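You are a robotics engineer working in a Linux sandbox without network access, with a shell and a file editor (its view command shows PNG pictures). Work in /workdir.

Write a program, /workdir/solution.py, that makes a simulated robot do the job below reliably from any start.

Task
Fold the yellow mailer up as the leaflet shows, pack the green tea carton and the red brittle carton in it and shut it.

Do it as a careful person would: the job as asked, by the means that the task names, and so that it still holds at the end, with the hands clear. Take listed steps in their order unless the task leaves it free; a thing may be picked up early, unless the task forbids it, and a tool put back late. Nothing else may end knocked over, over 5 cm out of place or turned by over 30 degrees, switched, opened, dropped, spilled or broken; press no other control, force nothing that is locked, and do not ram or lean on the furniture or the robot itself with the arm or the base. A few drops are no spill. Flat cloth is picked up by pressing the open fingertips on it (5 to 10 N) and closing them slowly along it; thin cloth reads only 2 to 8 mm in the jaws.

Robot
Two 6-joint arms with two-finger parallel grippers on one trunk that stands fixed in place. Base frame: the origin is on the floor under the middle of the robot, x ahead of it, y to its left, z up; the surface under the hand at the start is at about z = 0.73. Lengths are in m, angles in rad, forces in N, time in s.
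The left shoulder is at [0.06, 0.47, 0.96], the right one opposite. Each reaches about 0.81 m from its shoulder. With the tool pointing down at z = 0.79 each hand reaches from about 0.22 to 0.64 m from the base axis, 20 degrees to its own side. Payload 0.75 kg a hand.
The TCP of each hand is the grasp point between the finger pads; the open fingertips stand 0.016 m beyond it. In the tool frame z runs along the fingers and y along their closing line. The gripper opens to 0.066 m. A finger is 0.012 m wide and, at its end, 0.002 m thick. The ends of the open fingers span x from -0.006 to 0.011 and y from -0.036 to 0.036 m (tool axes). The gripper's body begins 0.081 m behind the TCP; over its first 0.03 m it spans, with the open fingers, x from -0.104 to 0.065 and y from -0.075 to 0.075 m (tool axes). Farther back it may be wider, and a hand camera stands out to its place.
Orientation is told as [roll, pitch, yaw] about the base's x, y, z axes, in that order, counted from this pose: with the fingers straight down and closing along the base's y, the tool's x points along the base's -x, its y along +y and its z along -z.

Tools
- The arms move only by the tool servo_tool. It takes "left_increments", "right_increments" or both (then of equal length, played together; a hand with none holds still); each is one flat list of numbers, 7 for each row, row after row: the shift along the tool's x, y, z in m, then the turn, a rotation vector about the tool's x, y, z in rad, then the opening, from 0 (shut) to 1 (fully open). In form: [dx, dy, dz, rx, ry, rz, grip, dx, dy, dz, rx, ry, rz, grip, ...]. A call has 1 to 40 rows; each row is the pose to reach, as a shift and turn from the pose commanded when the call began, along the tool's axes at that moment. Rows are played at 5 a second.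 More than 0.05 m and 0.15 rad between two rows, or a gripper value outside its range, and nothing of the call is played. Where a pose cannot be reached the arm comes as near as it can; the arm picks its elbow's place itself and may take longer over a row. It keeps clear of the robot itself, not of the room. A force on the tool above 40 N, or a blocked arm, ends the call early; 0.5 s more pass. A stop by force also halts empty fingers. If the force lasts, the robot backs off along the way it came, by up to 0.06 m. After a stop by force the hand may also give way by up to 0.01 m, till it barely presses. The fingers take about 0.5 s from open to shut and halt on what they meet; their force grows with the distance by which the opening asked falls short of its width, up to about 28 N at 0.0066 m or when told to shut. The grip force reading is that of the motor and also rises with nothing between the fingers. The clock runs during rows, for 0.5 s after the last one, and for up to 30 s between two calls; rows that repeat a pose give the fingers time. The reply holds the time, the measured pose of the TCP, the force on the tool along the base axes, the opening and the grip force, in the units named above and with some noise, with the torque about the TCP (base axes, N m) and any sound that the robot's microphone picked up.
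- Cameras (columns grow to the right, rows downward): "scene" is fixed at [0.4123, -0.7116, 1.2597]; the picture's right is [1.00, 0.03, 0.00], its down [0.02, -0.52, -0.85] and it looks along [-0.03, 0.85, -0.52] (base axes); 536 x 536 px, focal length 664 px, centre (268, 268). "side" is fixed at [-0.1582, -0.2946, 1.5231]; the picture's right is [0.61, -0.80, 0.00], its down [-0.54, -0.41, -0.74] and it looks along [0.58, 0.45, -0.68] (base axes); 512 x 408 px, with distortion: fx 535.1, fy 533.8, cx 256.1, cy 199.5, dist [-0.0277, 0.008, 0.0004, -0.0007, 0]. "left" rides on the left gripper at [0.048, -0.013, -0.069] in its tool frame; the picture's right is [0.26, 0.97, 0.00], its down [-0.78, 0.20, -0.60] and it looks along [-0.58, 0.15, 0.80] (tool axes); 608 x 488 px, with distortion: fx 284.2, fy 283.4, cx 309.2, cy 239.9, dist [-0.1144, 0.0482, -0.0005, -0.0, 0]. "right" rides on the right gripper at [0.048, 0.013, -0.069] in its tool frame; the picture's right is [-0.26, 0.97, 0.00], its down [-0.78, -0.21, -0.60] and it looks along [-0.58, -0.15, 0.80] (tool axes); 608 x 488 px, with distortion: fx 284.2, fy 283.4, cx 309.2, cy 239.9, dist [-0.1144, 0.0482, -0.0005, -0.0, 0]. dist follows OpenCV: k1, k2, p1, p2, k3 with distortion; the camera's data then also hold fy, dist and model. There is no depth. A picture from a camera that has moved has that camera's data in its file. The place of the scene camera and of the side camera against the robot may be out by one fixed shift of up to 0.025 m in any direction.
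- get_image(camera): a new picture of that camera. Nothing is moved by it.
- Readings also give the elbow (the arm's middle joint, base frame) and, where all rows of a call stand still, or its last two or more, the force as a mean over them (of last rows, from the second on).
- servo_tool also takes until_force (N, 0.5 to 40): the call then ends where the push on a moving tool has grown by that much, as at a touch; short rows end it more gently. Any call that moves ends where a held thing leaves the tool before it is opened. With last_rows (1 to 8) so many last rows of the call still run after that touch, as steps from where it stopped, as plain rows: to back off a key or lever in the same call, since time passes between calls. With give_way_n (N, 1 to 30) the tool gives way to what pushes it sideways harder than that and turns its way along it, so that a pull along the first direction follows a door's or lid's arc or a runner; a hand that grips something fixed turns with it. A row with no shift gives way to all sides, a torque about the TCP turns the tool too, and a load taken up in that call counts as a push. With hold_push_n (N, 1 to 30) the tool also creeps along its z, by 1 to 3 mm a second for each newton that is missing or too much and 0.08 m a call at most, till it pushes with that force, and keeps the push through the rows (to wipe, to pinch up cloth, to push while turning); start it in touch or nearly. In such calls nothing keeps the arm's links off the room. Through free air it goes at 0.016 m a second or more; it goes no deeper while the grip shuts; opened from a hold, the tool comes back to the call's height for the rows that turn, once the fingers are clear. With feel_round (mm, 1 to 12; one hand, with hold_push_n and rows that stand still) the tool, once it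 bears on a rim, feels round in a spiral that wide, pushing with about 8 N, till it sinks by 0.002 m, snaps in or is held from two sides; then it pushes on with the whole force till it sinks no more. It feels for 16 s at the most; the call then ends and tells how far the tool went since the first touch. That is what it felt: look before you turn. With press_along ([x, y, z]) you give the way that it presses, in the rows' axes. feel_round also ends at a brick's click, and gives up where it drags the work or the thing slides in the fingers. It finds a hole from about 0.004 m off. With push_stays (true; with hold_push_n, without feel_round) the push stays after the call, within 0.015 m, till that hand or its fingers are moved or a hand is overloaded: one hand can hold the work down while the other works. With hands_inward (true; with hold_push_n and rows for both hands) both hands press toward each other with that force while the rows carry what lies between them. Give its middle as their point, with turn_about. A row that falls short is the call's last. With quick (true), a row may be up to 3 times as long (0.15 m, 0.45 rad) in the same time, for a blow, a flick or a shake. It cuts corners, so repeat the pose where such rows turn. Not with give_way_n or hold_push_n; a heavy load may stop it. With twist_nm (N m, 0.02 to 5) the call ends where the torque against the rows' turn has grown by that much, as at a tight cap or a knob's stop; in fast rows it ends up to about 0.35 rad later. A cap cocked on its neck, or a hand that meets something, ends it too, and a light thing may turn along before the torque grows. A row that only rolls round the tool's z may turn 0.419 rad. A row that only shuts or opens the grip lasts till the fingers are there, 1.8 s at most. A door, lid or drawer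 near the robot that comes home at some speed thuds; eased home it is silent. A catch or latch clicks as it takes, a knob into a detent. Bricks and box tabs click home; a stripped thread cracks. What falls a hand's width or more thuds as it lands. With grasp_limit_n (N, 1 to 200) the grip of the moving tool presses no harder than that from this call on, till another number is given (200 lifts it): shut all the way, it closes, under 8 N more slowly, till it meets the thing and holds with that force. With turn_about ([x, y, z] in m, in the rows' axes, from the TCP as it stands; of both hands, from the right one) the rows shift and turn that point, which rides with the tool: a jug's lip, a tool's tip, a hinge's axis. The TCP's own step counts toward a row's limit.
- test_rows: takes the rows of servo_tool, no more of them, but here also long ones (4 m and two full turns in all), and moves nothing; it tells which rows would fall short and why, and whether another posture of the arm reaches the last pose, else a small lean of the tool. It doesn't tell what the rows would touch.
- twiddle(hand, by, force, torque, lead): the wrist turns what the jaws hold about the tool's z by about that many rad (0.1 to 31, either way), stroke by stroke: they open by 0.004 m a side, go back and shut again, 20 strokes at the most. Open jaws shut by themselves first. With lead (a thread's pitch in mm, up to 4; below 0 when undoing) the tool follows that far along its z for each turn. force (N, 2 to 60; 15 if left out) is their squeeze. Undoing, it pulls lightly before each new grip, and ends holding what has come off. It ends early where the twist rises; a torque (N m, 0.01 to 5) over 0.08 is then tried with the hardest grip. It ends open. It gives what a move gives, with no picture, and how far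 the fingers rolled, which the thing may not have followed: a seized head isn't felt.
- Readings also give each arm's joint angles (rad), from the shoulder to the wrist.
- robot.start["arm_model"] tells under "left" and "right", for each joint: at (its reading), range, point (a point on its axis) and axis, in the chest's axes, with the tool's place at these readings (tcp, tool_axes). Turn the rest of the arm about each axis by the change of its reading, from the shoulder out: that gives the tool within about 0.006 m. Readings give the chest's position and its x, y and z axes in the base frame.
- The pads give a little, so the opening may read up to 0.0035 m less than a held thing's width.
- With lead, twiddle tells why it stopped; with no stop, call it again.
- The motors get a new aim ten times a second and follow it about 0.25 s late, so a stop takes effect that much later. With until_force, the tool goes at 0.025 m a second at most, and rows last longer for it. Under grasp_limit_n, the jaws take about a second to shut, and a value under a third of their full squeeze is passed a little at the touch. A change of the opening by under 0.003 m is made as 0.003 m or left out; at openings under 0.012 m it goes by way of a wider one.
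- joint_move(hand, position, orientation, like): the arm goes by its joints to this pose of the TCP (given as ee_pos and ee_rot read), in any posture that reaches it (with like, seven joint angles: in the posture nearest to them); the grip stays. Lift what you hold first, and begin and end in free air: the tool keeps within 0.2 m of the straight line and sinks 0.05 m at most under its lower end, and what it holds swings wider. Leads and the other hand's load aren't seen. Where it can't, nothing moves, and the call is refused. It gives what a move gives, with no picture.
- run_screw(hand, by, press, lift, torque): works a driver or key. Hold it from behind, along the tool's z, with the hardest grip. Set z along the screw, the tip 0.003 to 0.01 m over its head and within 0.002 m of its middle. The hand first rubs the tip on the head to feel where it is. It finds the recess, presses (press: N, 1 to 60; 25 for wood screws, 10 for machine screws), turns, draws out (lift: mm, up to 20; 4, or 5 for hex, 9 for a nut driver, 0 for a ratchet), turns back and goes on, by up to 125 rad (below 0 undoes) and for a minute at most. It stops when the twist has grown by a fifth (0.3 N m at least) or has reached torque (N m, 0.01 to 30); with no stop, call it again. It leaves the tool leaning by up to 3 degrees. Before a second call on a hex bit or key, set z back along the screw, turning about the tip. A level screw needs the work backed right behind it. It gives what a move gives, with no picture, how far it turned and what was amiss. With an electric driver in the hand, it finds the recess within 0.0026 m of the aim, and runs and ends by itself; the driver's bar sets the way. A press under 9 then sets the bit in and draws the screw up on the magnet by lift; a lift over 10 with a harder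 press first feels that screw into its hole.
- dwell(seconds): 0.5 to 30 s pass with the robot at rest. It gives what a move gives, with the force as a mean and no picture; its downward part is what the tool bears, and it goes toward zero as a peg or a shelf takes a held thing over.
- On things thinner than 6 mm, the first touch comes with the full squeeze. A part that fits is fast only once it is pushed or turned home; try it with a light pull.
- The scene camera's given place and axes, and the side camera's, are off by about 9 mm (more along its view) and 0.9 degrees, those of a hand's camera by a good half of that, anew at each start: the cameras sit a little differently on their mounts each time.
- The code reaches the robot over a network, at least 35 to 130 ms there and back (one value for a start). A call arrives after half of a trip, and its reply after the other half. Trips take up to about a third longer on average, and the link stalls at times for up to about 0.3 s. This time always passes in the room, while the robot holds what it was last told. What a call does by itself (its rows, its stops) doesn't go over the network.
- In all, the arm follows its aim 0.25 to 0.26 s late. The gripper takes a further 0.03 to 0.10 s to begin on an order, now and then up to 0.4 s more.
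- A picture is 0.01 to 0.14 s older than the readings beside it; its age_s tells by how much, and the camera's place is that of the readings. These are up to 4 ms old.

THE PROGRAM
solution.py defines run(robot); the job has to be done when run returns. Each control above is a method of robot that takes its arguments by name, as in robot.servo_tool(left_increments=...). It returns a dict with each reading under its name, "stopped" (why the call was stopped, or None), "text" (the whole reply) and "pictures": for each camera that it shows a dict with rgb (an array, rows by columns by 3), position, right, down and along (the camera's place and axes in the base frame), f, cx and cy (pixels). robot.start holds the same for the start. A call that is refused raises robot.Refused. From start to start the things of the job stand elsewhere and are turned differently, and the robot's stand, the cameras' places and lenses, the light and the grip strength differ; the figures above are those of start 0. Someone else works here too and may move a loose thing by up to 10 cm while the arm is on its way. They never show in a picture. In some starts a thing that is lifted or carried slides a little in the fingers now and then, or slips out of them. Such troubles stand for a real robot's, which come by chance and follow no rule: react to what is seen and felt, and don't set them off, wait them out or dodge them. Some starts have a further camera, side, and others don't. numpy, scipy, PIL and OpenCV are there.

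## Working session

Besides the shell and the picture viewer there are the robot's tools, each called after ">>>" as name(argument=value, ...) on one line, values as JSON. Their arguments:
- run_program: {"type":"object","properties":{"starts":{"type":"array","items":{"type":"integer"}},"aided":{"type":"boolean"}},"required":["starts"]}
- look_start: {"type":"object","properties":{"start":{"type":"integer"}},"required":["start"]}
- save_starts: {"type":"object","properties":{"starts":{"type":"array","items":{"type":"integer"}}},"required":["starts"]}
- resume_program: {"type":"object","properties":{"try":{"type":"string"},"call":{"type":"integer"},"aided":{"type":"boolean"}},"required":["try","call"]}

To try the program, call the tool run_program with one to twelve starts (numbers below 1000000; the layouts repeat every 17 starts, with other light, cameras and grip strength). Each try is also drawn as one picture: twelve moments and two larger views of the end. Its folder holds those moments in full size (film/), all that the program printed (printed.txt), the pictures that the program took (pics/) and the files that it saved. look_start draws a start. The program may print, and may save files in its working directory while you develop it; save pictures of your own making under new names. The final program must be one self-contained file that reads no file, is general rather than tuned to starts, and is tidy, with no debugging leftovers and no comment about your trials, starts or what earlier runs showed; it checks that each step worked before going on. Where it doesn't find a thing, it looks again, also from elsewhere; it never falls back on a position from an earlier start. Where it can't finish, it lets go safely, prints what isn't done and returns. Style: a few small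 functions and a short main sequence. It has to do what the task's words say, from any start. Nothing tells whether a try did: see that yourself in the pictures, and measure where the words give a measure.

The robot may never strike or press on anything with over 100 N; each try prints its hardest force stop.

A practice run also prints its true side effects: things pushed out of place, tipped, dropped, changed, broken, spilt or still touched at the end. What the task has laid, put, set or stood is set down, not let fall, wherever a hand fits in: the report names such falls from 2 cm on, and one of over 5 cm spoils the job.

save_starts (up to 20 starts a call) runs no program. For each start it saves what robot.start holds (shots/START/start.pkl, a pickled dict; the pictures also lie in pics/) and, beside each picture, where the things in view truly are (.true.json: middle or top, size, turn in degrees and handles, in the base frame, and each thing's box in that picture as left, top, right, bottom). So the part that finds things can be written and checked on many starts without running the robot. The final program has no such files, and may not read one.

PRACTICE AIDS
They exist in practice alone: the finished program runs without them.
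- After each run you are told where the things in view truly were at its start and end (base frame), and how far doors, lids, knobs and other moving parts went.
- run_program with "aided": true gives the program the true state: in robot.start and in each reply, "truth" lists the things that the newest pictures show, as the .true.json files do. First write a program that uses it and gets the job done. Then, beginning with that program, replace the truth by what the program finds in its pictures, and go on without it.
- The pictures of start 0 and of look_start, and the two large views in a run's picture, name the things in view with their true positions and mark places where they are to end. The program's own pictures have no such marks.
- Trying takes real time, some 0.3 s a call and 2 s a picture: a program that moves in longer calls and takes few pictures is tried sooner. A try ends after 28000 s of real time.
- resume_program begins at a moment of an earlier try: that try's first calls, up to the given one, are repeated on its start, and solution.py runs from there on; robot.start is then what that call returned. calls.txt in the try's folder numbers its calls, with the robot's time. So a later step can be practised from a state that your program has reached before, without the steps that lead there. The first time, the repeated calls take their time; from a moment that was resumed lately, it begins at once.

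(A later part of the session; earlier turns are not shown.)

```bash
cd /workdir && cat p/d_cell.py p/e_moves.py
```

```text
# ---------------------------------------------------------------- the cell

class Cell:
    """The robot and what is known of the mailer."""

    def __init__(self, robot):
        self.robot, self.reply = robot, robot.start
        self.arms = {side: Arm(robot.start, side) for side in SIDES}
        self.place, self.angles = None, dict.fromkeys(CREASES, 0.)
        self.clicks, self.attempt = 0, 0
        self.fixed = {name: camera_pose(picture) for name, picture in robot.start['pictures'].items() if name not in SIDES}

    def view(self, camera, doubt=(0.002, 0.005)):
        picture = self.robot.get_image(camera=camera)['pictures'][camera]
        frame = self.fixed[camera] if camera in self.fixed else self.arms[camera].where() @ self.arms[camera].mount
        return View(picture, frame, doubt)

    def frames(self, **changes):
        return panel_frames(self.place, {**self.angles, **changes})

    def play(self, rows, options):
        """Plays rows for one hand or both. Gives why they were stopped, if they were."""
        earlier = {side: copy(arm) for side, arm in self.arms.items()}
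        numbers = {side + '_increments': self.arms[side].increments(rows[side]) for side in rows}
        try:
            self.reply = self.robot.servo_tool(**numbers, **options)
        except self.robot.Refused as refusal:
            self.arms = earlier
            raise Trouble(refusal) from refusal
        self.clicks += self.reply['text'].count('click')
        stop = self.reply['stopped'] or ('out of reach' in self.reply['text'] and 'a pose is out of reach')
        for arm in self.arms.values():
            arm.read(self.reply)
            if stop:
                arm.restart()
        return stop

    def anchor(self, side):
        """Tells an arm in free air its pose outright, so that later increments count from a known one."""
        arm = self.arms[side]
        earlier, arm.allowance = (arm.allowance, arm.command), np.zeros(6)
        arm.command = arm.aim()
        turn = Rotation.from_matrix(arm.command[:3, :3] @ POINTING_DOWN).as_euler('xyz')
        try:
            self.reply = self.robot.joint_move(hand=side, position=arm.command[:3, 3].tolist(), orientation=turn.tolist(),
                                               like=list(self.reply[side + '_joint angles']))
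        except self.robot.Refused:
            arm.allowance, arm.command = earlier
            return
        arm.read(self.reply); note('anchored', side, I(gap(arm.where(), arm.forward(arm.goal)) * 1000))
        if self.reply['stopped']:
            arm.restart()

    def move(self, carrying=False, options=None, **keys):
        """Takes one hand or both through their keys. Card that slides out of the jaws is no reason to stop."""
        for side, way in keys.items():
            if self.arms[side].allowance.any() and way[0].step is None:
                self.anchor(side)
        routes = {side: arm.route(keys.get(side, ())) for side, arm in self.arms.items()}
        ends = {side: routes[side][-1:] or [(arm.goal, arm.grip, arm.push)] for side, arm in self.arms.items()}
        while any(routes.values()):
            count = min(40, max(map(len, routes.values())))
            stop = self.play({side: (route + route[-1:] * count)[:count] for side, route in routes.items() if route}, options or {})
            if stop:
                check('left the tool' in stop and not carrying, stop)
                count = int(re.search(r'row (\d+)', self.reply['text']).group(1))
            routes = {side: route[count:] for side, route in routes.items()}
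            if stop:
                routes = {side: self.arms[side].rejoin(route or ends[side]) for side, route in routes.items()}


# ---------------------------------------------------------------- calibration

FLAT = dict.fromkeys(CREASES, 0.)
RIGID = np.full(6 + len(CREASES), 1e-6)
NARROWING = (0.02, 0.014, 0.01, 0.006, 0.004, 0.0025, 0.0015, 0.0015)
CALIBRATION_POSES = (((0.02, 0.14, 0.19), -80, 25, 180), ((0, 0.13, 0.09), -90, 35, 115), ((0.04, 0.14, 0.08), -85, 45, -130),
                     ((-0.01, 0.15, 0.11), -140, 20, -155), ((0.06, 0.14, 0.07), -100, 62, -100), ((0.02, 0.15, 0.11), -75, 18, 140))
Sighting = namedtuple('Sighting', 'side joints camera weights')


def place_camera(view, place, search):
    """The pose of a view's camera in the frame of the flat blank, and the weights of its errors."""
    starts = [place] + ([seek([view], FLAT)] if search else [])
    best = max((fit([view], start, FLAT, RIGID, NARROWING) for start in starts), key=lambda found: found.score)
    check(best.score > 15 and best.share > 0.5, 'the flat mailer is not seen clearly')
    spread = np.linalg.inv(best.information[-6:, -6:]) + np.diag(np.repeat([0.0004, 0.002], 3) ** 2)
    return inv(best.place) @ best.cameras[0], np.linalg.cholesky(np.linalg.inv(spread)).T


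def adjust_arms(cell, sightings, place):
    """Finds the joint offsets, the camera mounts and the blank's place that explain the sightings."""
    spread = np.r_[np.tile([.015, .015, .015, .05, .04, .05, .004, .004, .009, .008, .008, .008], 2), .03, .03, .05]

    def misses(scaled):
        values = scaled * spread
        for arm, own in zip(cell.arms.values(), values[:24].reshape(2, 12)):
            arm.offsets, arm.mount = own[:6], arm.stated_mount @ pose(own[6:9], exp(own[9:]))
        cell.place = moved(place, np.r_[values[24:26], 0, 0, 0, values[26]])
        return np.concatenate([scaled] + [
            weights @ gap(cell.arms[side].forward(joints + cell.arms[side].offsets) @ cell.arms[side].mount, cell.place @ camera)
            for side, joints, camera, weights in sightings])
    before = {side: arm.offsets for side, arm in cell.arms.items()}
    left_over = misses(least_squares(misses, np.zeros(len(spread)), loss='soft_l1', f_scale=2).x)[len(spread):]
    for side, arm in cell.arms.items():
        arm.goal = arm.goal + arm.offsets - before[side]
    return np.sqrt(np.mean(left_over.reshape(-1, 6) ** 2, axis=1))


def calibrate(cell):
    """Looks at the flat blank from several poses to learn where the hands and the cameras truly are."""
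    place = cell.place = seek([cell.view(camera) for camera in (*cell.fixed, *SIDES)], FLAT)
    middle = pose([np.clip(place[0, 3], 0.32, 0.36), np.clip(place[1, 3], 0.08, 0.13), TABLE])
    sightings = []
    for number, (tip, *posture) in enumerate(CALIBRATION_POSES):
        cell.move(**{side: [key(side, middle, np.array(tip) * 1000, *posture, grip=1, step=None)] for side in SIDES})
        for side, arm in cell.arms.items():
            view = cell.view(side, (0.012, 0.05) if number < 2 else (0.005, 0.02))
            with suppress(Trouble):
                sightings.append(Sighting(side, arm.joints, *place_camera(view, cell.place, number < 2)))
        misfit = adjust_arms(cell, sightings, place); note('misfit', misfit.round(1))
    for side in SIDES:
        agreeing = sum(sighting.side == side and miss < 3 for sighting, miss in zip(sightings, misfit))
        check(agreeing >= 5, f'the views from the {side} hand do not agree')
    for name in list(cell.fixed):
        try:
            cell.fixed[name] = cell.place @ place_camera(cell.view(name, (0.015, 0.015)), cell.place, True)[0]
        except Trouble:
            del cell.fixed[name]; note('dropped', name)


# ---------------------------------------------------------------- keeping track of the mailer

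def support(views, found, angles):
    """How well edges and outlines in the views agree with the mailer at these angles."""
    frames = panel_frames(found.place, angles)
    return rate(views, found.cameras, frames, 0.004)[0] + sum(view.cover(frames, camera) for view, camera in zip(views, found.cameras)) / 2


def recognise(views, place, angles, loose):
    """Fits the mailer to the views; the loose creases may have any angle."""
    doubt = np.r_[0.02, 0.02, 0.0005, 0.003, 0.003, 0.1, np.radians([1 + min(5, abs(angles[name]) / 3) for name in CREASES])]
    found = fit(views, place, angles, doubt, NARROWING, loose)
    if found.share < 0.6:
        other = fit(views, seek(views, angles), angles, doubt, NARROWING, loose)
        found = max(found, other, key=lambda one: one.score)
    if not loose:
        return found
    bent = dict(found.angles)
    for crease in loose:
        def merit(degrees):
            return support(views, found, {**bent, crease: degrees}) - abs(degrees - angles[crease]) / 20
        bent[crease] = max(range(-20, 91, 5), key=merit)
        doubt[6 + CREASES.index(crease)] = 0.1
    return fit(views, found.place, bent, doubt, NARROWING[3:])


def survey(cell, side, *loose):
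    """Looks where the mailer is, as this side's hand sees it above all, and how its creases are bent."""
    views = [cell.view(side, (0.001, 0.004)), cell.view(OTHER[side], (0.0025, 0.006))]
    views += [cell.view(name, (0.003, 0.001)) for name in cell.fixed]
    found = recognise(views, cell.place, cell.angles, loose); logged(cell, views, loose, found)
    check(found.score > 15, 'the mailer is not seen clearly')
    cell.place, cell.angles = on_table(*found.place[:2, 3], heading(found.place)), found.angles


def lies_at(cell, target, slack):
    """Whether no corner of the mailer's floor is more than about the slack (m) from its place at the target."""
    miss = np.abs(gap(cell.place, target))
    return miss[:2].max() < slack and miss[5] < 6 * slack


# ---------------------------------------------------------------- moving the hands and the mailer

UP = np.array([0., 0., 1.])
GENTLE, FIRM = {'grasp_limit_n': 7}, {'grasp_limit_n': 200}


def swung(panel, point, angles):
    """Where a point of the flat blank (mm) lies in the mailer's frame at these crease angles."""
    return apply(panel_frames(np.eye(4), angles)[panel], np.array(point) / 1000) * 1000


def backed(held, distance):
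    """A key, drawn back along the fingers (mm)."""
    return held._replace(pose=held.pose @ pose((0, 0, -distance / 1000)))


def shifted(cell, side, shift, step=30):
    """A key that shifts a hand (mm, along the base axes) and eases its push."""
    arm = cell.arms[side]
    return Key(pose(np.array(shift) / 1000) @ arm.forward(arm.goal), arm.grip, np.zeros(3), step / 1000)


def away(cell, side, distance=100):
    """Keys that ease a hand's push and draw it straight back along its fingers."""
    here = shifted(cell, side, (0, 0, 0))
    return [here, backed(here, distance)]


def beside(cell, side, spin=180, y=180):
    return key(side, cell.place, (0, y, 130), -90, 40, spin, step=None)


def aloft(cell, side):
    """A key high beside the mailer, from which the hand's camera sees it."""
    return key(side, cell.place, (-10, 190, 170), -85, 32, 180, 1, step=None)


def press(cell, side, x, y, toward, lean, spin, grip=0., force=22):
    """Keys that hold the blank down with the fingertips."""
    def at(height, **more):
        return key(side, cell.place, (x, y + (height - BOARD) * np.tan(np.radians(lean)) / 2, height), toward, lean, spin, grip, **more)
    return [at(90, step=None), at(12, step=30), at(BOARD, step=5), at(BOARD, push=-UP * force)]


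def drag(cell, target):
    """Slides the blank over the table under the fingertips of both hands."""
    here = cell.place

    def tip(side, place, height):
        spots = [np.array([x, SIDES[side] * y, height]) / 1000 for x, y in ((0, 130), (85, 120), (185, 115))]
        clear = [spot for spot in spots if apply(here, spot)[0] > max(0.275, here[0, 3] - 0.045)]
        return apply(place, (clear or spots[-1:])[0])

    def at(side, place, height, push=(0, 0, 0), step=12):
        return key(side, pose(tip(side, place, height)), (0, 0, 0), -90, 25 if side == 'left' else 42, 180, push=push, step=step)
    cell.move(**{side: [at(side, here, 90, step=None)] for side in SIDES})
    ways = {side: [at(side, here, 14, step=38), at(side, here, BOARD, step=4), at(side, here, BOARD, -UP * 7)] for side in SIDES}
    for side, way in ways.items():
        shift = (tip(side, target, 0) - tip(side, here, 0)) * (1, SIDES[side], 1)
        pull = 2.5 * shift / max(np.linalg.norm(shift), 0.01) - UP * 7
        way += [at(side, moved(here, part * gap(target, here)), BOARD, pull, 30) for part in np.linspace(0, 1, 13)[1:]]
        way += [way[-1], at(side, target, BOARD, -UP * 4), at(side, target, BOARD), at(side, target, 90, step=30)]
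    cell.move(**ways)
    cell.place = target
    survey(cell, 'left')


def bring(cell, target, slack=0.008):
    """Drags the blank until it lies at the target, aiming past it where a drag has fallen short."""
    aim, most = target, np.repeat((0.005, 0.04), 3)
    for _ in range(4):
        if not lies_at(cell, target, slack):
            drag(cell, aim)
            aim = moved(target, np.clip(gap(aim, cell.place) / 2, -most, most))
    check(lies_at(cell, target, slack), 'the mailer does not slide into place')


def pinch_front_wall(cell, side, height=0., grip=0., force=12., **more):
    return key(side, cell.place, (-56.5, 42, 42 + height), -90, 32, -90, grip, push=-UP * force, **more)


def pinched(cell, side):
    return 0.0008 < cell.arms[side].width < 0.007


def hold_box(cell, side, target, slack):
    """Pinches the front wall, slides the mailer to the target if need be, and holds it down there."""
    way = [pinch_front_wall(cell, side, 60, 0.7, 0, step=None), pinch_front_wall(cell, side, 0, 0.7, 0, step=20)]
    cell.move(options=FIRM, **{side: way + [pinch_front_wall(cell, side, 0, grip, 0) for grip in (0.3, 0, 0, 0)]}); say(cell, 'pinch', side)
    check(pinched(cell, side), 'the front wall is not in the fingers')
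    if not lies_at(cell, target, slack):
        cell.place = target
    cell.move(**{side: [pinch_front_wall(cell, side, force=0), pinch_front_wall(cell, side)]})


def leave_front_wall(cell, side):
    return [pinch_front_wall(cell, side, 0, grip, 0) for grip in (0, 0.3, 0.6, 0.6)] + [pinch_front_wall(cell, side, 60, 0.6, 0, step=25)]


def slide_box(cell, target, slack):
    """Slides the folded box to the target between the fingertips of both hands."""
    def at(side, back=0., force=0., **more):
        return backed(key(side, cell.place, (-28, 95, 42), -90, 45, -90, push=(0, -force, 0), **more), back)
    for _ in range(3):
        if not lies_at(cell, target, slack):
            cell.move(**{side: [at(side, 95, step=None)] for side in SIDES})
            cell.move(**{side: [at(side, 15, step=25), at(side, step=5), at(side, force=5)] for side in SIDES}); say(cell, 'hug', 'left'); say(cell, 'hug', 'right')
            cell.place = target
            cell.move(**{side: [at(side, force=5)] * 3 + [at(side), at(side, 15, step=8), at(side, 95, step=25)] for side in SIDES})
            survey(cell, 'left')
    check(lies_at(cell, target, 2 * slack), 'the box does not slide into place')
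```

```bash
cd /workdir && cat p/f_fold.py p/m_main.py
```

```text
# ---------------------------------------------------------------- folding: the front and back walls

FOLDING_PLACE = on_table(0.377, 0.12, 0)


def pry_wing(cell, force, angle):
    """Bends the flat left wing up by pushing on its cut edge with one fingertip, along the wing."""
    out, edge = np.array([0., 1., 0.]), np.array([187., 138., 0.])

    def at(tip, push=(0, 0, 0), step=5, lean=4):
        return key('left', cell.place, tip, -90, lean, 180, 1, 1, push, step)

    def arc(degrees, share=1., beyond=1, step=5):
        along = out * np.cos(np.radians(degrees)) + UP * np.sin(np.radians(degrees))
        return at(edge - out * 56 + along * (56 + beyond), -along * force * share, step, np.interp(degrees, (0, 50), (4, 12)))
    cell.move(left=[at(edge + out * 12 + UP * 70, step=None)])
    survey(cell, 'left')
    way = [at(edge + out * 12 + UP * 4, step=20), at(edge + out * 5, step=3), at(edge + out, -out * 2 - UP, 2), at(edge + out, -out * force - UP)]
    cell.move(left=way + [arc(degrees) for degrees in np.linspace(0, angle, 13)]); say(cell, 'pried', 'left')
    cell.move(left=[arc(angle, 0.5), arc(angle, 0), arc(angle, 0, 30, 15)])
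    survey(cell, 'left', 'left lid wing')


def swing_lid(cell, angle=100):
    """Gets a finger under the bent wing, pinches the wing and swings the lid up by it, with the back wall."""
    def low(y, z, step):
        return key('left', cell.place, (185, y, z), -95, 56, 180, 1, 1, step=step)

    def at(wall, grip=0., y=121, step=14):
        angles = {'back wall': wall, 'lid': min(6, wall / 4), 'left lid wing': np.interp(wall, (0, 20), (36, 15))}
        frame = cell.place @ panel_frames(np.eye(4), angles)['left lid wing']
        return key('left', frame, (185, y, 0), -95, 90, 180, grip, 1, step=step)
    cell.move(left=[low(175, 50, None)])
    survey(cell, 'left')
    way = [low(152, 3, 14), low(120, 2.5, 7), at(0, 1, step=7)] + [at(0, grip) for grip in (0.7, 0.4, 0.2, 0, 0, 0)]
    cell.move(options=FIRM, left=way); say(cell, 'pinch', 'left')
    check(pinched(cell, 'left'), 'the wing is not in the fingers')
    cell.move(left=[at(wall) for wall in np.linspace(0, angle, 16)[1:]] + [at(angle)] * 20); say(cell, 'swung', 'left')
    way = [at(wall, step=25) for wall in np.linspace(angle, angle / 2, 6)] + [at(angle / 2, grip) for grip in (0.3, 0.6, 0.6)]
    cell.move(left=way + [at(angle / 2, 0.6, 185, 25)])
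    cell.angles.update({'back wall': angle / 2, 'left lid wing': 15})
    survey(cell, 'left', 'back wall', 'left lid wing')


def lift_lid(cell):
    """Lifts the lid off the table, so that there is room for the blank farther out and a way to take hold of it."""
    if cell.angles['back wall'] > 38:
        return
    far = apply(cell.place, EDGES.points)[:, 0].max()
    bring(cell, on_table(np.clip(far - 0.29, 0.31, 0.33), 0.12, 0))
    if cell.angles['left lid wing'] < 12:
        cell.move(right=press(cell, 'right', 180, 115, -60, 38, 90)); say(cell, 'hold', 'right')
        for force in (10, 12, 14):
            if cell.angles['left lid wing'] < 12:
                pry_wing(cell, force, 50)
        check(cell.angles['left lid wing'] >= 9, 'the wing does not come off the table')
        cell.move(right=away(cell, 'right', 60))
    cell.move(right=press(cell, 'right', -30, 62, -80, 45, -90)); say(cell, 'hold', 'right')
    swing_lid(cell)
    check(cell.angles['back wall'] > 38, 'the lid has not come up')
    cell.move(right=away(cell, 'right', 120))


def crease_front_wall(cell, tilt=45, twist=25):
    """Holds the flat front wall down and lifts the rest by the left wing, so that the wall's crease takes a set.

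    The wing, which was bent to get under the lid, is bent back meanwhile.
    """
    def at(tilt, wing, grip=0., y=100, step=14):
        frames = panel_frames(about((0, -1, 0), tilt, (*PANELS['front wall'].hinge, 0)), {**cell.angles, 'left lid wing': wing})
        return key('left', cell.place @ frames['left lid wing'], (178, y, BOARD / 2), -97, 90, 180, grip, step=step)
    now = np.interp(cell.angles['left lid wing'], (-25, 22, 65), (-25, 22, 38))
    cell.move(right=press(cell, 'right', -84, 60, -88, 45, -90, force=20))
    way = [beside(cell, 'left'), at(0, now, 1, 165, None), at(0, now, 1, step=20)] + [at(0, now, grip) for grip in (0.6, 0.3, 0, 0, 0)]
    way += [at(part * tilt, now * (1 - part)) for part in np.linspace(0, 1, 8)[1:]] + [at(tilt, -twist / 2)] + [at(tilt, -twist)] * 8
    cell.move(left=way); say(cell, 'tilted', 'left')
    way = [at(part * tilt, 0, step=22) for part in np.linspace(1, 0, 5)] + [at(0, 0, grip) for grip in (0.4, 0.8, 0.8)]
    cell.move(left=way + [at(0, 0, 0.8, 165, 25), beside(cell, 'left')])
    cell.move(right=away(cell, 'right'))
    cell.angles.update({'left lid wing': 0, 'front wall': 13})


def push_front_wall(cell, angle):
    """Gets a finger under the front wall and folds it far over, so that it springs back to upright."""
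    slope = np.array([np.sin(np.radians(16.5)), 0, -np.cos(np.radians(16.5))])

    def at(wall, shift=(0, 0, 0), force=0., step=12):
        hinge, along = np.array([-56.5, -15, 1]), np.array([-np.cos(np.radians(wall)), 0, np.sin(np.radians(wall))])
        tip = hinge + along * 64.5 + np.interp(wall, (50, 74), (9, 17)) * (slope if wall < 74 else -along) + shift
        frame = cell.place @ pose(tip / 1000) @ about((-1, 0, 0), np.interp(wall, (60, 110), (0, 15)))
        return key('left', frame, (0, 0, 0), 0, 12, 180, 1, 1, -along * force, step)
    now = min(74, cell.angles['front wall'])
    way = [at(now, (-14, 0, 30), step=20), at(now, (-12, 0, 0)), at(now, step=4)]
    way += [at(wall, force=np.interp(wall, (40, 60), (3, 0)), step=7) for wall in np.linspace(now, 74, 9)]
    cell.move(left=way + [at(wall) for wall in np.linspace(74, angle, 7)[1:]] + [at(angle)] * 25); say(cell, 'over', 'left')
    cell.move(left=[at(wall, step=20) for wall in np.linspace(angle, 74, 5)] + [at(74, (-5, 0, 55), step=25)])
    cell.angles.update({'front wall': 86, 'left front ear': -15, 'right front ear': -15})
    survey(cell, 'left', 'front wall')


def raise_front_wall(cell):
    bring(cell, on_table(0.388, 0.12, 0))
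    if cell.angles['front wall'] < 7:
        crease_front_wall(cell)
    cell.move(left=[key('left', cell.place, (-120, 25, 100), 0, 4, 180, 1, 1, step=None)])
    survey(cell, 'left', 'front wall', 'left lid wing')
    check(cell.angles['front wall'] >= 7, 'the front wall does not come off the table')
    cell.move(right=press(cell, 'right', 28, 75, -95, 47, -90)); say(cell, 'hold', 'right')
    push_front_wall(cell, 156)
    if 7 < cell.angles['front wall'] < 84.5:
        push_front_wall(cell, 161)
    check(cell.angles['front wall'] > 81, 'the front wall does not stand')
    cell.move(right=away(cell, 'right', 120))


def raise_back_wall(cell, angle=156):
    """Folds the back wall far over from behind, so that it springs back to nearly upright."""
    def at(wall, clear=2., y=68, step=14):
        tip = swung('back wall', (np.interp(wall, (90, 130), (144, 112)), y, -clear), {'back wall': wall})
        toward, lean = np.interp(wall, (60, 100), (-100, -117)), np.interp(wall, (100, 160), (82, 48))
        return key('left', cell.place, tip, toward, lean, -108, step=step)
    bring(cell, FOLDING_PLACE, 0.01)
    now = cell.angles['back wall']
    cell.move(right=press(cell, 'right', 5, 170, -90, 45, -90, 1)); say(cell, 'hold', 'right')
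    way = [beside(cell, 'left', -140), at(now + 10, 30, 200, None), at(now, 18, 170, 30), at(now, 14, step=20)]
    cell.move(left=way + [at(wall) for wall in np.linspace(now, angle, 12)] + [at(angle)] * 25); say(cell, 'over', 'left')
    cell.move(left=[at(wall, step=22) for wall in np.linspace(angle, angle / 2, 6)] + [at(angle / 2, 12, 180, 30), beside(cell, 'left')])
    survey(cell, 'left', 'back wall')
    check(cell.angles['back wall'] > 68, 'the back wall does not stand')
    cell.move(right=away(cell, 'right'))


# ---------------------------------------------------------------- folding: the sides

def push_ear(cell, side, end):
    """Folds an ear far in, so that it springs back to square."""
    wall, ear = end + ' wall', f'left {end} ear'
    sign, height, lean, spin, swerve, angle = (1, 12, 53, 180, 14, 155) if end == 'back' else (-1, 22, 54, -110, 5, 158)

    def at(turn, z=0., step=10, shift=(0, 0, 0)):
        tip = swung(ear, (sign * (56.5 + height), 132, z), {wall: cell.angles[wall], ear: turn})
        return key(side, cell.place, tip + shift, -90 + sign * np.interp(turn, (60, 150), (0, swerve)), lean, spin, step=step)
    now = cell.angles[f'{side} {end} ear']
    way = [at(now, -18, None, (0, 60, 70)), at(now, -18, 30, (0, 25, 0)), at(now, -18, 15)]
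    way += [at(turn, np.interp(turn, (0, 90, 150), (-6, -1, -4))) for turn in np.linspace(now, angle, 11)[1:]]
    cell.move(**{side: way + way[-1:] * 20}); say(cell, 'ear over', side)
    cell.move(**{side: [at(turn, -3, 18) for turn in np.linspace(angle, angle / 2, 5)] + [at(angle / 2, -3, 35, (0, 90, 60))]})
    cell.angles[f'{side} {end} ear'] = 88


def fold_ears(cell, side):
    for _ in range(3):
        open_ears = [end for end in ('back', 'front') if cell.angles[f'{side} {end} ear'] < 68]
        if not open_ears:
            return
        for end in open_ears:
            push_ear(cell, side, end)
        survey(cell, side, f'{side} back ear', f'{side} front ear')
    raise Trouble(f'the {side} ears do not stay in')


def on_inner_wall(outer, roll, reach, z=0.):
    """A place on the inner wall, with the outer wall raised and the inner wall rolled by these angles."""
    angles = {'left outer wall': outer, 'left wall top': roll / 2, 'left inner wall': roll / 2}
    return swung('left inner wall', (0, 165 + reach, z), angles)


def raise_side(cell, side):
    """The hand on the front wall tips the blank onto a finger of the other, which then raises the side."""
    other, sign = OTHER[side], SIDES[side]

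    def at(tip, step=14):
        return key(side, cell.place, tip + np.array([-12, 0, 0]), -90, 50, 180, 1, 1, step=step)

    def holding(degrees, aside, force=0):
        held = pinch_front_wall(cell, other, force=force)
        change = pose((0, -sign * aside / 1000, degrees / 1000)) @ about((sign, 0, 0), degrees, (0, -sign * 93, 0))
        return held._replace(pose=cell.place @ change @ inv(cell.place) @ held.pose, step=0.007)
    cell.move(**{other: [holding(0, 0), holding(6, 0), holding(6, 40)], side: [at((0, 208, 70), None)]})
    cell.move(**{side: [at((0, 208, 4)), at((0, 192, 4), 10)]}); say(cell, 'lifted', side)
    cell.move(**{other: [holding(6, 0), holding(0, 0), holding(0, 0, 12)]}); say(cell, 'down', side)
    way = [at(on_inner_wall(outer, np.interp(outer, (0, 90), (10, 30)), 24)) for outer in np.linspace(0, 90, 10)]
    cell.move(**{side: way + [at(on_inner_wall(92, 45, 22))] * 15}); say(cell, 'up', side)
    rest = on_inner_wall(45, 15, 22, -12)
    cell.move(**{side: [at(on_inner_wall(70, 30, 22), 20), at(rest, 20), at(rest + (0, 75, 25), 25)]})
    cell.angles.update({f'{side} outer wall': 48, f'{side} wall top': 7, f'{side} inner wall': 3})
    survey(cell, side, f'{side} outer wall')
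    check(cell.angles[f'{side} outer wall'] > 30, f'the {side} side has not come up')


def pinch_back_wall(cell, wall, back=0., grip=0., force=0., **more):
    frame = cell.place @ about((0, -1, 0), wall - 90, (56.5, 0, BOARD / 2))
    return backed(key('right', frame, (56.5, 74, 49), -90, 68, -90, grip, push=-UP * force, **more), back)


def hold_back_wall(cell):
    """The right hand pinches the back wall past its flat ear and holds it upright."""
    cell.move(right=leave_front_wall(cell, 'right') + [beside(cell, 'right', -90)])
    survey(cell, 'right', 'back wall')
    now = cell.angles['back wall']
    way = [pinch_back_wall(cell, now, 85, 0.8, step=None), pinch_back_wall(cell, now, 0, 0.8, step=20)]
    way += [pinch_back_wall(cell, now, 0, grip) for grip in (0.4, 0, 0, 0)]
    cell.move(right=way + [pinch_back_wall(cell, wall) for wall in np.linspace(now, 87, 4)] + [pinch_back_wall(cell, 87, force=12)]); say(cell, 'back held', 'right')
    check(pinched(cell, 'right'), 'the back wall is not in the fingers')
    cell.angles['back wall'] = 87


def leave_back_wall(cell):
    return [pinch_back_wall(cell, 86, 0, grip) for grip in (0, 0.3, 0.7, 0.7)] + [pinch_back_wall(cell, 86, 85, 0.7, step=25)]


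def over_side(cell, side, y, z, grip=1., spin=180, **more):
    """A key from above with the inner fingertip at a place across the middle of a side."""
    frame = cell.place @ pose(np.array([2, SIDES[side] * y, z]) / 1000) @ about((0, -1, 0), 26)
    return key(side, frame, (0, 0, 0), -90, 0, spin, grip, -1, **{'step': 9, **more})


def roll_side(cell, side):
    """Rolls the raised side over the ears with one finger, backs it with the other and works its tabs into the slots."""
    def astride(grip, z=12, **more):
        return over_side(cell, side, 95 - max(66 * grip, 5), z, grip, **more)
    way = [over_side(cell, side, y, z, step=step) for y, z, step in ((205, 130, None), (215, 55, 25), (150, 68, 14), (100, 82, 12), (78, 88, 9))]
    for turn in np.linspace(50, 158, 12):
        _, y, z = on_inner_wall(90, turn, np.interp(turn, (50, 90, 140, 158), (32, 50, 54, 61)), -1)
        way.append(over_side(cell, side, y, z, min(1, (np.interp(turn, (95, 125), (120, 97)) - y) / 66)))
    cell.move(**{side: way + [astride(grip) for grip in (0.42, 0.35, 0.28)]})
    for squeeze in (4, 7, 4):
        if cell.clicks < 2:
            cell.move(options=FIRM, **{side: [astride(grip) for grip in (0.2, 0.1, 0, 0, 0)]}); say(cell, 'squeeze', side)
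            cell.move(options={'grasp_limit_n': squeeze}, **{side: [astride(0)] * 3})
            way = ((10, 6), (9, 12), (8, 18), (8, 18), (8, 18), (8, 9), (8, 0))
            cell.move(**{side: [astride(0, z, push=-UP * force) for z, force in way]}); say(cell, 'slid', side)
    cell.move(options=FIRM, **{side: [astride(grip) for grip in (0.25, 0.4, 0.4)] + [astride(0.4, 85, step=20)]}); say(cell, 'out', side)
    cell.angles.update({f'{side} {name}': 90 for name in ('outer wall', 'wall top', 'inner wall', 'front ear', 'back ear')})


def seat_side(cell, side):
    """Presses the top of a rolled side down level, which sends the tabs home."""
    def at(z, **more):
        return over_side(cell, side, 87, z, 0, -90, **more)
    cell.move(**{side: [at(85), at(72), at(67, step=4)] + [at(67, push=-UP * 22)] * 4 + [at(67), at(125, step=20)]}); say(cell, 'seated', side)


def side_is_fast(cell, side):
    return cell.clicks > 0 and cell.angles[f'{side} outer wall'] > 78


def fold_side(cell, side):
    other = OTHER[side]
    if side_is_fast(cell, side):
        return
    hold_box(cell, other, FOLDING_PLACE, 0.014)
    if cell.angles[f'{side} outer wall'] < 30:
        fold_ears(cell, side)
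        raise_side(cell, side)
    if side == 'left':
        hold_back_wall(cell)
    roll_side(cell, side)
    cell.move(**{other: (leave_back_wall(cell) if side == 'left' else leave_front_wall(cell, other)) + [beside(cell, other)]})
    seat_side(cell, side)
    cell.move(**{side: [beside(cell, side)]})
    survey(cell, other, f'{side} outer wall')
    check(side_is_fast(cell, side), f'the {side} tabs have not clicked home')


# ---------------------------------------------------------------- the job

def withdraw(cell):
    """Lets go of whatever the hands hold, a carton only once it is down, and takes them clear."""
    for carton in (RED, GREEN):
        if holds(cell, carton):
            height = (cell.arms[carton.side].where()[2, 3] - TABLE) * 1000 - 23
            with suppress(Trouble):
                cell.move(True, {'until_force': 20}, **{carton.side: [shifted(cell, carton.side, (0, 0, -height), 8)]})
    for side, arm in cell.arms.items():
        here = shifted(cell, side, (0, 0, 0))
        here = here._replace(grip=max(here.grip, min(1, arm.width / OPENING + 0.2)))
        out = unit(0.4 * UP - here.pose[:3, 2]) * 0.07
        for keys in ([here] * 4, [here._replace(pose=pose(out) @ here.pose)], [here._replace(pose=pose(out + 0.05 * UP) @ here.pose)]):
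            with suppress(Trouble):
                cell.move(options=FIRM, **{side: keys})
    for side in SIDES:
        with suppress(Trouble):
            cell.move(**{side: [key(side, on_table(0.36, 0.1, 0), (-10, 210, 190), -85, 32, 180, 1, step=None)]})


def persist(cell, step, loose):
    """Does a step; after a mishap it looks at the mailer anew, where these creases may have moved, and tries again."""
    cell.clicks = 0
    for cell.attempt in range(4):
        try:
            if cell.attempt and step is not calibrate:
                survey(cell, 'left', *loose)
            return step(cell)
        except Trouble as trouble:
            print(f'Trouble: {trouble}.'); say(cell, 'TROUBLE')
            withdraw(cell)
    raise Trouble('gave up')


def side_creases(side):
    return [f'{side} {name}' for name in ('outer wall', 'wall top', 'inner wall', 'back ear', 'front ear')]


STEPS = (
    ('find the mailer', calibrate, ()),
    ('put the red carton aside', partial(park, carton=RED), ()),
    ('put the green carton aside', partial(park, carton=GREEN), ()),
    ('lift the lid', lift_lid, ('back wall', 'left lid wing')),
    ('raise the front wall', raise_front_wall, ('back wall', 'front wall', 'left lid wing')),
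    ('raise the back wall', raise_back_wall, ('back wall', 'front wall')),
    ('fold the left side', partial(fold_side, side='left'), ('back wall', *side_creases('left'))),
    ('fold the right side', partial(fold_side, side='right'), side_creases('right')),
    ('fetch the red carton', fetch_red, ()),
    ('pack the green carton', partial(pack, carton=GREEN, level=0.0026), ()),
    ('pack the red carton', partial(pack, carton=RED, level=0.0216), ()),
    ('fold the tuck flap', fold_tuck, ('lid', 'tuck flap')),
    ('shut the lid', shut, ('lid', 'tuck flap', *WINGS)))


def run(robot):
    cell = Cell(robot)
    for number, (_, step, loose) in enumerate(STEPS):
        try:
            persist(cell, step, loose)
        except Trouble:
            print('Not done:', '; '.join(name for name, _, _ in STEPS[number:]) + '.')
            return
    print('The mailer is folded, packed and shut.')
```

```bash
cd /workdir && cat p/g_pack.py p/h_shut.py; sed -n 215,278p p/c_see.py
```

```text
# ---------------------------------------------------------------- packing

HAND = np.array([(x, y, 16 - height) for x, half, height in ((28, 75, 97), (-28, 75, 97), (65, 25, 85), (-112, 22, 115), (-112, 22, 155))
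                 for y in (half, -half)]) / 1000
PARKING = {'right': on_table(0.56, -0.135, 0), 'left': on_table(0.39, 0.5, 0)}
LOOKOUTS = {'right': ((0.42, -0.15), (0.3, -0.08), (0.52, -0.05)), 'left': ((0.4, 0.45), (0.3, 0.5), (0.5, 0.3))}
HALF_TURN = about((0, 0, 1), 180)
PACKING_PLACE = on_table(0.355, 0.06, 0)


def room_for(cell, hand):
    """How well the hand's body keeps clear of the robot's own front, the things around and the raised lid."""
    x, y, z = apply(hand.pose, HAND).T
    rooms = [x - 0.16, 0.64 - x, y + 0.25 + np.maximum(z - TABLE - 0.1, 0) * 2]
    if cell.angles['back wall'] > 60:
        x, y, _ = apply(inv(cell.place) @ hand.pose, HAND).T
        rooms.append(np.hypot(x - 0.06, np.maximum(np.abs(y) - 0.138, 0)))
    return np.min(rooms, axis=1).clip(max=0.05).sum()


def locate(cell, carton):
    """Where a carton lies on the table; the hand goes looking for it where no camera shows it."""
    side = carton.side
    for spot in (None, *LOOKOUTS[side]):
        if spot:
            cell.move(**{side: [key(side, pose((*spot, TABLE)), (0, 0, 170), -10, 20, 180, 1, step=None)]})
        place = find_carton([cell.view(camera) for camera in (side, *cell.fixed)], carton)
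        if place is not None:
            return place
    raise Trouble(f'the {carton.name} is not in sight')


def hold_on(carton, place, height=0., grip=0., **more):
    """A key with the fingers across the carton, leaning along it."""
    return key(carton.side, place, (0, 0, 7 + height), 0, 14 if carton.side == 'right' else 0, -90, grip, **more)


def best_grasp(cell, carton, place, targets):
    """Chooses how the hand is turned on the carton, and which way round to put it down."""
    arm = cell.arms[carton.side]
    for tilts in ((0,), (9, -9), (16, -16)):
        found = []
        for end, tilt, target in product((np.eye(4), HALF_TURN), tilts, targets):
            turn = end @ about((1, 0, 0), tilt, (0, 0, 7))
            keys = [hold_on(carton, place @ turn, 100, step=None), hold_on(carton, place @ turn, -5, step=40),
                    hold_on(carton, target, 80, step=40), hold_on(carton, target, step=40)]
            with suppress(Trouble):
                joints = np.array([row[0] for row in arm.route(keys)])
                leeway = min(0.1, np.abs(joints[:, None] - arm.limits).min())
                found.append((room_for(cell, keys[1]) + leeway / 5 - len(joints) * 1e-4, turn, target))
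        if found:
            return max(found, key=lambda option: option[0])[1:]
    raise Trouble(f'the {carton.name} is out of reach')


def pick_up(cell, carton, targets):
    """Grasps a carton on the table. Gives the frame of the grasp and the target that suits it."""
    side, place, opened = carton.side, locate(cell, carton), (carton.size[1] + 0.017) / OPENING
    for _ in range(4):
        turn, target = best_grasp(cell, carton, place, targets)
        cell.move(**{side: [hold_on(carton, place @ turn, 100, 1, step=None), hold_on(carton, place @ turn, 70, 1, step=25)]})
        seen = find_carton([cell.view(side)], carton)
        seen = locate(cell, carton) if seen is None else seen
        seen = seen if seen[:3, 0] @ place[:3, 0] > 0 else seen @ HALF_TURN
        change, place = np.abs(gap(seen, place)), seen
        if change[:2].max() < 0.02 and change[5] < 0.15:
            break
    place = place @ turn
    cell.move(**{side: [hold_on(carton, place, 25, opened, step=20), hold_on(carton, place, 0, opened, step=8)]})
    check(gap(cell.arms[side].where(), hold_on(carton, place).pose)[2] < 0.006, 'the fingers have landed on something')
    cell.move(options=GENTLE, **{side: [hold_on(carton, place)] * 7}); say(cell, 'gripped', side); sayc(cell, carton, place)
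    check(holds(cell, carton), f'the {carton.name} is not in the fingers')
    return place, target


def holds(cell, carton):
    arm = cell.arms[carton.side]
    return arm.grip < 0.3 and abs(arm.width - carton.size[1] + 0.001) < 0.005


def carry(cell, carton, place, target, over=()):
    """Carries the held carton to the target, low or by way of some places; sets it down and lets go."""
    side, opened = carton.side, (carton.size[1] + 0.007) / OPENING
    way = [hold_on(carton, place, 15, step=10)] + [hold_on(carton, pose(spot, target[:3, :3]), step=25) for spot in over]
    cell.move(True, **{side: way + [hold_on(carton, target, 15, step=20)]})
    check(holds(cell, carton), f'the {carton.name} has slipped out')
    cell.move(True, **{side: [hold_on(carton, target, 6, step=8), hold_on(carton, target, step=4, push=-UP * 2)]}); say(cell, 'set', side)
    out = hold_on(carton, pose(over[-1], target[:3, :3]) if len(over) else target, 30 if len(over) else 100, opened, step=25)
    cell.move(options=FIRM, **{side: [hold_on(carton, target, 0, opened)] * 3 + [hold_on(carton, target, 20, opened, step=10), out]}); sayc(cell, carton, target)


def in_the_way(carton, place):
    x, y, _ = carton_corners(carton, place).T
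    if carton.side == 'left':
        return np.any(y < 0.44 + np.maximum(x - 0.46, 0))
    return x.min() < 0.495 or y.max() > -0.08


def park(cell, carton):
    """Puts a carton aside if it lies where the blank or the hands will pass."""
    if in_the_way(carton, locate(cell, carton)):
        spot = PARKING[carton.side]
        carry(cell, carton, *pick_up(cell, carton, [spot, spot @ HALF_TURN]))
        check(not in_the_way(carton, locate(cell, carton)), f'the {carton.name} is still in the way')


def fetch_red(cell):
    """Lays the red carton ready beside the box, while the right hand can still get past the lid."""
    cell.move(right=[aloft(cell, 'right')])
    carry(cell, RED, *pick_up(cell, RED, [on_table(0.335, -0.115, 90)]))


def lengthwise(carton):
    """The ways round in which a carton's hand can put it in the box."""
    return [exp((0, 0, sign * np.pi / 2)) for sign in ((1, -1) if carton.side == 'left' else (1,))]


def in_box(cell, carton):
    """Whether the carton's hand, looking in from above, sees it inside the box."""
    side, arm = carton.side, cell.arms[carton.side]
    turn = max(lengthwise(carton), key=lambda one: np.sum(hold_on(carton, cell.place @ pose(turn=one)).pose * arm.where()))
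    above, aside = (hold_on(carton, cell.place @ pose((-0.018, y, 0.115), turn), grip=1, step=25) for y in (0, SIDES[side] * 0.18))
    if np.linalg.norm(gap(arm.where(), above.pose)[:2]) > 0.05:
        cell.move(**{side: [aside._replace(step=None)]})
    cell.move(**{side: [above]})
    view = cell.view(side)
    cell.move(**{side: [aside]})
    cell.move(left=[beside(cell, 'left')])
    survey(cell, 'left')
    inside = np.all(np.abs((GRID - cell.place[:2, 3]) @ cell.place[:2, :2]) < (0.056, 0.086), axis=2)
    area = np.sum(inside & from_above(view, carton_mask(view, carton) > 0, 0.03)) * GRID_STEP ** 2; noteb(cell, view, carton, area)
    return area > 0.12 * carton.size[0] * carton.size[1]


def pack(cell, carton, level):
    """Carries a carton low to the side of the box, keeping clear of the lid, and over the wall into it."""
    slide_box(cell, PACKING_PLACE, 0.015)
    if cell.attempt and in_box(cell, carton):
        return
    place, target = pick_up(cell, carton, [cell.place @ pose((-0.007, 0, level), turn) for turn in lengthwise(carton)])
    (x, y, _), sign = (inv(cell.place) @ place)[:3, 3], SIDES[carton.side]
    lane = [(x, max(y, 0.29), 0.015), (-0.02, 0.29, 0.015)] if carton.side == 'left' else []
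    over = [(-0.02, sign * 0.175, 0.015), (-0.02, sign * 0.175, 0.085), (-0.018, 0, 0.085)]
    carry(cell, carton, place, target, apply(cell.place, lane + over))
    check(in_box(cell, carton), f'the {carton.name} is not in the box')


# ---------------------------------------------------------------- shutting

SHUTTING_PLACE = on_table(0.364, 0.026, 0)
WINGS = ('left lid wing', 'right lid wing')


def lid_slope(cell):
    """How far the lid leans over the box from upright."""
    return cell.angles['lid'] + cell.angles['back wall'] - 90


def with_lid(cell, slope):
    """The crease angles with the lid at this slope."""
    return {**cell.angles, 'lid': slope + 90 - cell.angles['back wall']}


def fold_tuck(cell, angle=118):
    """The right hand holds the lid; the left one pinches the tuck flap from the side and turns it about its crease."""
    def flap(turn, grip=0., back=0., step=12):
        return backed(key('left', cell.frames(**{'tuck flap': turn})['tuck flap'], (265, 44, BOARD / 2), -96, 90, 0, grip, step=step), back)

    def lid(y, grip, step=12):
        return key('right', cell.place, swung('lid', (186, y, BOARD / 2), cell.angles), -90, 66, -90, grip, step=step)
    if cell.angles['tuck flap'] > 45:
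        return
    slide_box(cell, SHUTTING_PLACE, 0.007)
    now, shut = cell.angles['tuck flap'], (0.6, 0.3, 0, 0, 0)
    cell.move(left=[flap(now, 1, 70, None), flap(now, 1, step=20)], right=[lid(175, 0.9, None), lid(64, 0.9, 20)])
    cell.move(options=FIRM, left=[flap(now, grip) for grip in shut], right=[lid(64, grip) for grip in shut]); say(cell, 'pinched', 'left')
    cell.move(left=[flap(turn) for turn in np.linspace(now, angle, 12)[1:]]); say(cell, 'twist', 'left')
    way = [flap(angle)] * 8 + [flap(turn) for turn in np.linspace(angle, angle / 2, 6)]
    cell.move(left=way + [flap(angle / 2, grip) for grip in (0.3, 0.6, 0.6)] + [flap(angle / 2, 0.6, 80, 25)]); say(cell, 'tuck free', 'left')
    cell.move(right=[lid(64, grip) for grip in (0.3, 0.7, 0.7)] + [lid(175, 0.7, 25)])
    survey(cell, 'left', 'lid', 'tuck flap')
    check(cell.angles['tuck flap'] > 45, 'the tuck flap is not folded')


def pinch_wing(cell, side, turn, slope, grip=0., back=0., step=15):
    """A key with the jaws across a wing, from above the upright lid; the hand rides with the wing and the lid.

    As the wings come to face each other, the hands lean apart to leave room for their rails.
    """
    upright, apart = with_lid(cell, 0), np.interp(turn, (68, 90), (0, 11))
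    tip = swung('left lid wing', (183, 122, BOARD / 2), {**upright, 'left lid wing': turn}) - (0, apart / 3, 0)
    frame = about((0, -1, 0), slope, swung('lid', (121.5, 0, BOARD / 2), upright))
    frame = cell.place @ frame @ about((-SIDES[side], 0, 0), apart, tip * (1, SIDES[side], 1))
    return backed(key(side, frame, tip, min(turn, 81) - 90, 25, -90, grip, push=(0, -apart / 6 * (grip == 0), 0), step=step), back)


def wings_are_in(cell):
    """The lower the lid, the less a wing that is left outside can hang down, and the less is seen of one inside."""
    slope = lid_slope(cell)
    return slope > 84 or slope > 30 and min(cell.angles[wing] for wing in WINGS) > np.interp(slope, (45, 65), (76, 45))


def take_wings(cell, *sides):
    slope, ways = lid_slope(cell), {}
    for side in sides:
        now = cell.angles[side + ' lid wing']
        opened = np.interp(now, (30, 80), (0.8, 0.35))
        way = [(now, slope, opened, 55, None), (now, slope, opened)] + [(now, slope, part * opened) for part in (0.6, 0.25, 0, 0, 0)]
        ways[side] = [aloft(cell, side)] + [pinch_wing(cell, side, *one) for one in way]
    cell.move(options=FIRM, **ways); say(cell, 'pinched', sides[0])
    check(all(pinched(cell, side) for side in sides), 'the wings are not in the fingers')


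def set_lid(cell, high, deepest=80):
    """Bends the lid well down by its left wing, so that it will sink over the wings by itself, and hands it to the right hand."""
    def at(slope, grip=0., back=0., step=15):
        angles = {**with_lid(cell, slope), 'left lid wing': np.interp(slope, (40, 80), (0, -12))}
        return backed(key('left', cell.frames(**angles)['left lid wing'], (192, 108, BOARD / 2), -96, 90, 0, grip, step=step), back)
    now = lid_slope(cell)
    way = [at(now, 1, 70, None), at(now, 1, step=20)] + [at(now, grip) for grip in (0.6, 0.3, 0, 0, 0)]
    cell.move(options=FIRM, left=way, right=[aloft(cell, 'right')]); say(cell, 'side pinch', 'left')
    check(pinched(cell, 'left'), 'the wing is not in the fingers')
    cell.move(left=[at(slope) for slope in np.linspace(now, deepest, 10)[1:]] + [at(deepest)] * 20); say(cell, 'lid down', 'left')
    cell.move(left=[at(slope) for slope in np.linspace(deepest, high, 9)[1:]]); say(cell, 'lid up', 'left')
    cell.angles = {**with_lid(cell, high), 'left lid wing': 0}
    survey(cell, 'right')
    take_wings(cell, 'right')
    cell.move(left=[at(high, grip) for grip in (0.3, 0.7, 0.7)] + [at(high, 0.7, 70, 25)]); say(cell, 'handed', 'left')


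def tuck_wings(cell, high=12, low=40, angle=94):
    """Pinches both wings, turns them in at once, so that the box feels no net twist, and takes them down into the box."""
    def both(keys, options=None):
        cell.move(options=options, **{side: [pinch_wing(cell, side, *one) for one in keys] for side in SIDES})
    if lid_slope(cell) < 15:
        slide_box(cell, SHUTTING_PLACE, 0.012)
    if cell.angles['left lid wing'] < 30:
        set_lid(cell, high)
        take_wings(cell, 'left')
    else:
        take_wings(cell, *SIDES)
    cell.move(**{side: [pinch_wing(cell, side, turn, high) for turn in np.linspace(cell.angles[wing], 68, 11)] for side, wing in zip(SIDES, WINGS)}); say(cell, 'twist', 'left')
    both([(68, high)] * 2 + [(turn, high) for turn in np.linspace(68, angle, 7)], GENTLE); say(cell, 'cocked', 'left'); say(cell, 'cocked', 'right')
    both([(angle, lowered) for lowered in np.linspace(high, low, 9)[1:]] + [(angle, low)] * 3); say(cell, 'low', 'left')
    both([(88, low, 0.15), (84, low, 0.3), (84, low, 0.3), (84, low - 2, 0.3, 36)], FIRM); say(cell, 'wings free', 'left')
    cell.move(**{side: [shifted(cell, side, (0, sign * 50, 8)), shifted(cell, side, (0, sign * 110, 40))] for side, sign in SIDES.items()})
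    cell.angles = {**with_lid(cell, low - 3), **dict.fromkeys(WINGS, 87)}
    survey(cell, 'right', 'lid', *WINGS)
    check(wings_are_in(cell), 'the wings are not inside')


def over_box(cell, tip, tilt, width=0., push=(0, 0, 0), step=8):
    """A key for the right hand from above, with the jaws along x and the front fingertip at a place."""
    frame = cell.place @ pose(tip / 1000) @ about((0, -1, 0), tilt)
    held = key('right', frame, (width / 2, 0, 2), -90, 32, -90, width / 66, step=step)
    return held._replace(push=cell.place[:3, :3] @ push)


def behind_box(cell, x=0., y=0., **more):
    """A key with the back of the shut left fingers flat along the back wall."""
    tip = swung('back wall', (96, 8, -3), cell.angles) + (x, y, y / 3)
    return key('left', cell.place, tip, -114.6, 70, -99, **more)


def tuck_is_in(cell):
    return cell.angles['tuck flap'] > 76 and lid_slope(cell) > 56


def steer_tuck(cell, deepest=120):
    """Bends the tuck flap with one fingertip until its edge is behind the front wall, and lowers the lid with the other."""
    def at(slope, tuck, clear=4., off=0., step=7):
        angles = {**with_lid(cell, slope), 'tuck flap': tuck}
        front = swung('tuck flap', (np.interp(slope, (55, 70), (272, 266)), 28, -off), angles)
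        x, _, z = swung('lid', (193, 28, -clear - off), angles) - front
        push = np.array([np.interp(tuck, (70, 115), (0, 3)), 0, -4 * (clear <= 0)]) * (off == 0)
        return over_box(cell, front, max(0, np.degrees(np.arctan2(z, x))), min(66, np.hypot(x, z)), push, step)
    slide_box(cell, SHUTTING_PLACE, 0.018)
    slope, tuck = lid_slope(cell), cell.angles['tuck flap']
    cell.move(right=[key('right', cell.place, (-20, 110, 230), -50, 20, -90, 1, step=None), at(slope, tuck, 10, 50, None)],
              left=[beside(cell, 'left', -99, 220), behind_box(cell, 25, 130, step=None), behind_box(cell, 14, 10, step=25), behind_box(cell, step=6)]); say(cell, 'backed', 'left')
    way = [at(slope + share * (46 - slope), tuck + share * (deepest - tuck)) for share in np.linspace(0, 1, 10)]
    cell.move(right=[at(slope, tuck, 10, 12, 20)] + way + way[-1:] * 2); say(cell, 'bent', 'right')
    cell.move(right=[at(48, deepest, 2), at(54, deepest, 0), at(62, deepest, 0)] + [at(62, deepest, 0)] * 2); say(cell, 'in', 'right')
    cell.move(right=[at(70, deepest - 6, 0)] * 2); say(cell, 'in', 'right')
    cell.move(right=[at(70, 100, 0, 4, 5), at(70, 100, 0, 15)])
    cell.move(right=[shifted(cell, 'right', (-20, 0, 70))], left=[behind_box(cell, 14, 10, step=8), behind_box(cell, 25, 130, step=25)])
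    cell.angles = {**with_lid(cell, 67), 'tuck flap': 100}
    survey(cell, 'right', 'lid', 'tuck flap', *WINGS)
    check(tuck_is_in(cell) and wings_are_in(cell), 'the tuck flap is not inside')


def press_lid(cell):
    def at(slope, clear=3., **more):
        return over_box(cell, swung('lid', (212, 0, -clear), with_lid(cell, slope)), 5, **more)
    now = lid_slope(cell)
    way = [at(now, 60, step=None), at(now, 20, step=25)] + [at(slope) for slope in np.linspace(now, 90, 4)]
    cell.move(right=way + [at(90, push=-UP * 5)] * 25); say(cell, 'pressed', 'right')
    cell.move(right=[at(90), at(90, 15, step=4), at(90, 90, step=25)])
    cell.move(**{side: [aloft(cell, side)] for side in SIDES})
    cell.angles = {**with_lid(cell, 89), 'tuck flap': 90}
    survey(cell, 'right', 'lid', 'tuck flap')
    check(lid_slope(cell) > 84 and tuck_is_in(cell), 'the lid does not stay shut')


def shut(cell):
    if not wings_are_in(cell):
        tuck_wings(cell)
    if not tuck_is_in(cell):
        steer_tuck(cell)
    press_lid(cell)
    check(best[0] > 0.1, 'the mailer is not in sight')
    return on_table(*best[1:])


# ---------------------------------------------------------------- seeing the table and the cartons

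GRID_STEP = 0.003
GRID = np.mgrid[0.1:0.85:GRID_STEP, -0.35:0.75:GRID_STEP].transpose(1, 2, 0)
Carton = namedtuple('Carton', 'name side size')
RED = Carton('red brittle carton', 'right', np.array([0.110, 0.042, 0.017]))
GREEN = Carton('green tea carton', 'left', np.array([0.105, 0.044, 0.019]))


def from_above(view, mask, height=0.):
    """A mask of the picture, laid out over the grid at a height above the table."""
    return view.sample(mask, view.project(np.dstack([GRID, np.full(GRID.shape[:2], TABLE + height)]))) > 0.5


def carton_mask(view, carton):
    if carton is RED:
        mask = view.red - 2 * view.green + view.blue > 0.24
    else:
        mask = (view.green - view.red > 0.13) & (view.green > view.blue - 0.02)
    return cv2.morphologyEx(np.uint8(mask), cv2.MORPH_OPEN, disc(1))


def carton_corners(carton, place):
    return apply(place, np.mgrid[-0.5:1, -0.5:1, 0:2].reshape(3, -1).T * carton.size)


def fit_carton(view, carton, mask, place):
    """Fits the carton's silhouette to the patch of its colour. Gives the mean miss (m) and the place."""
    corners = view.project(carton_corners(carton, place))
    near = cv2.fillConvexPoly(np.zeros_like(mask), cv2.convexHull(np.int32(corners)), 1)
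    count, labels = cv2.connectedComponents(mask)
    pixels = np.argwhere(np.isin(labels, np.unique(labels[(near & mask) > 0])))[:, ::-1]
    if len(pixels) < 40:
        return np.inf, place
    ways = np.array([(np.cos(turn), np.sin(turn)) for turn in np.linspace(0, 2 * np.pi, 48, endpoint=False)])
    outermost = pixels[(pixels @ ways.T).argmax(axis=0)]
    cut_off = view.sample(view.hidden, outermost + 3 * ways, 1) > 0.5
    scale = view.focal[0] / np.linalg.norm(place[:3, 3] - view.frame[:3, 3])

    def misses(change):
        model = view.project(carton_corners(carton, moved(place, np.r_[change[:2], 0, 0, 0, change[2]])))
        miss = (np.sum(outermost * ways, axis=1) + 0.5 - (model @ ways.T).max(axis=0)) / scale
        return np.where(cut_off, miss.clip(0), miss)
    change = least_squares(misses, np.zeros(3), x_scale=(1, 1, 20), loss='soft_l1', f_scale=0.001).x
    miss = np.abs(misses(change)).mean() + 0.006 * cut_off.mean() + 0.7 / scale
    return miss, moved(place, np.r_[change[:2], 0, 0, 0, change[2]])


def find_carton(views, carton, height=0.):
    """The carton's place (the middle of its underside) if it lies flat at this height, else None."""
    found = [(0.008, None)]
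    for view in views:
        mask = carton_mask(view, carton)
        plan = cv2.morphologyEx(np.uint8(from_above(view, mask > 0, height + carton.size[2] / 2)), cv2.MORPH_CLOSE, disc(3))
        for contour in cv2.findContours(plan, cv2.RETR_EXTERNAL, cv2.CHAIN_APPROX_SIMPLE)[0]:
            middle, (width, length), degrees = cv2.minAreaRect(contour[..., ::-1].copy())
            if 0.06 < max(width, length) * GRID_STEP < 0.17 and 0.025 < min(width, length) * GRID_STEP < 0.1:
                start = on_table(*GRID[0, 0] + np.array(middle) * GRID_STEP, degrees + 90 * (length > width))
                found.append(fit_carton(view, carton, mask, pose((0, 0, height)) @ start))
    return min(found, key=lambda candidate: candidate[0])[1]
```

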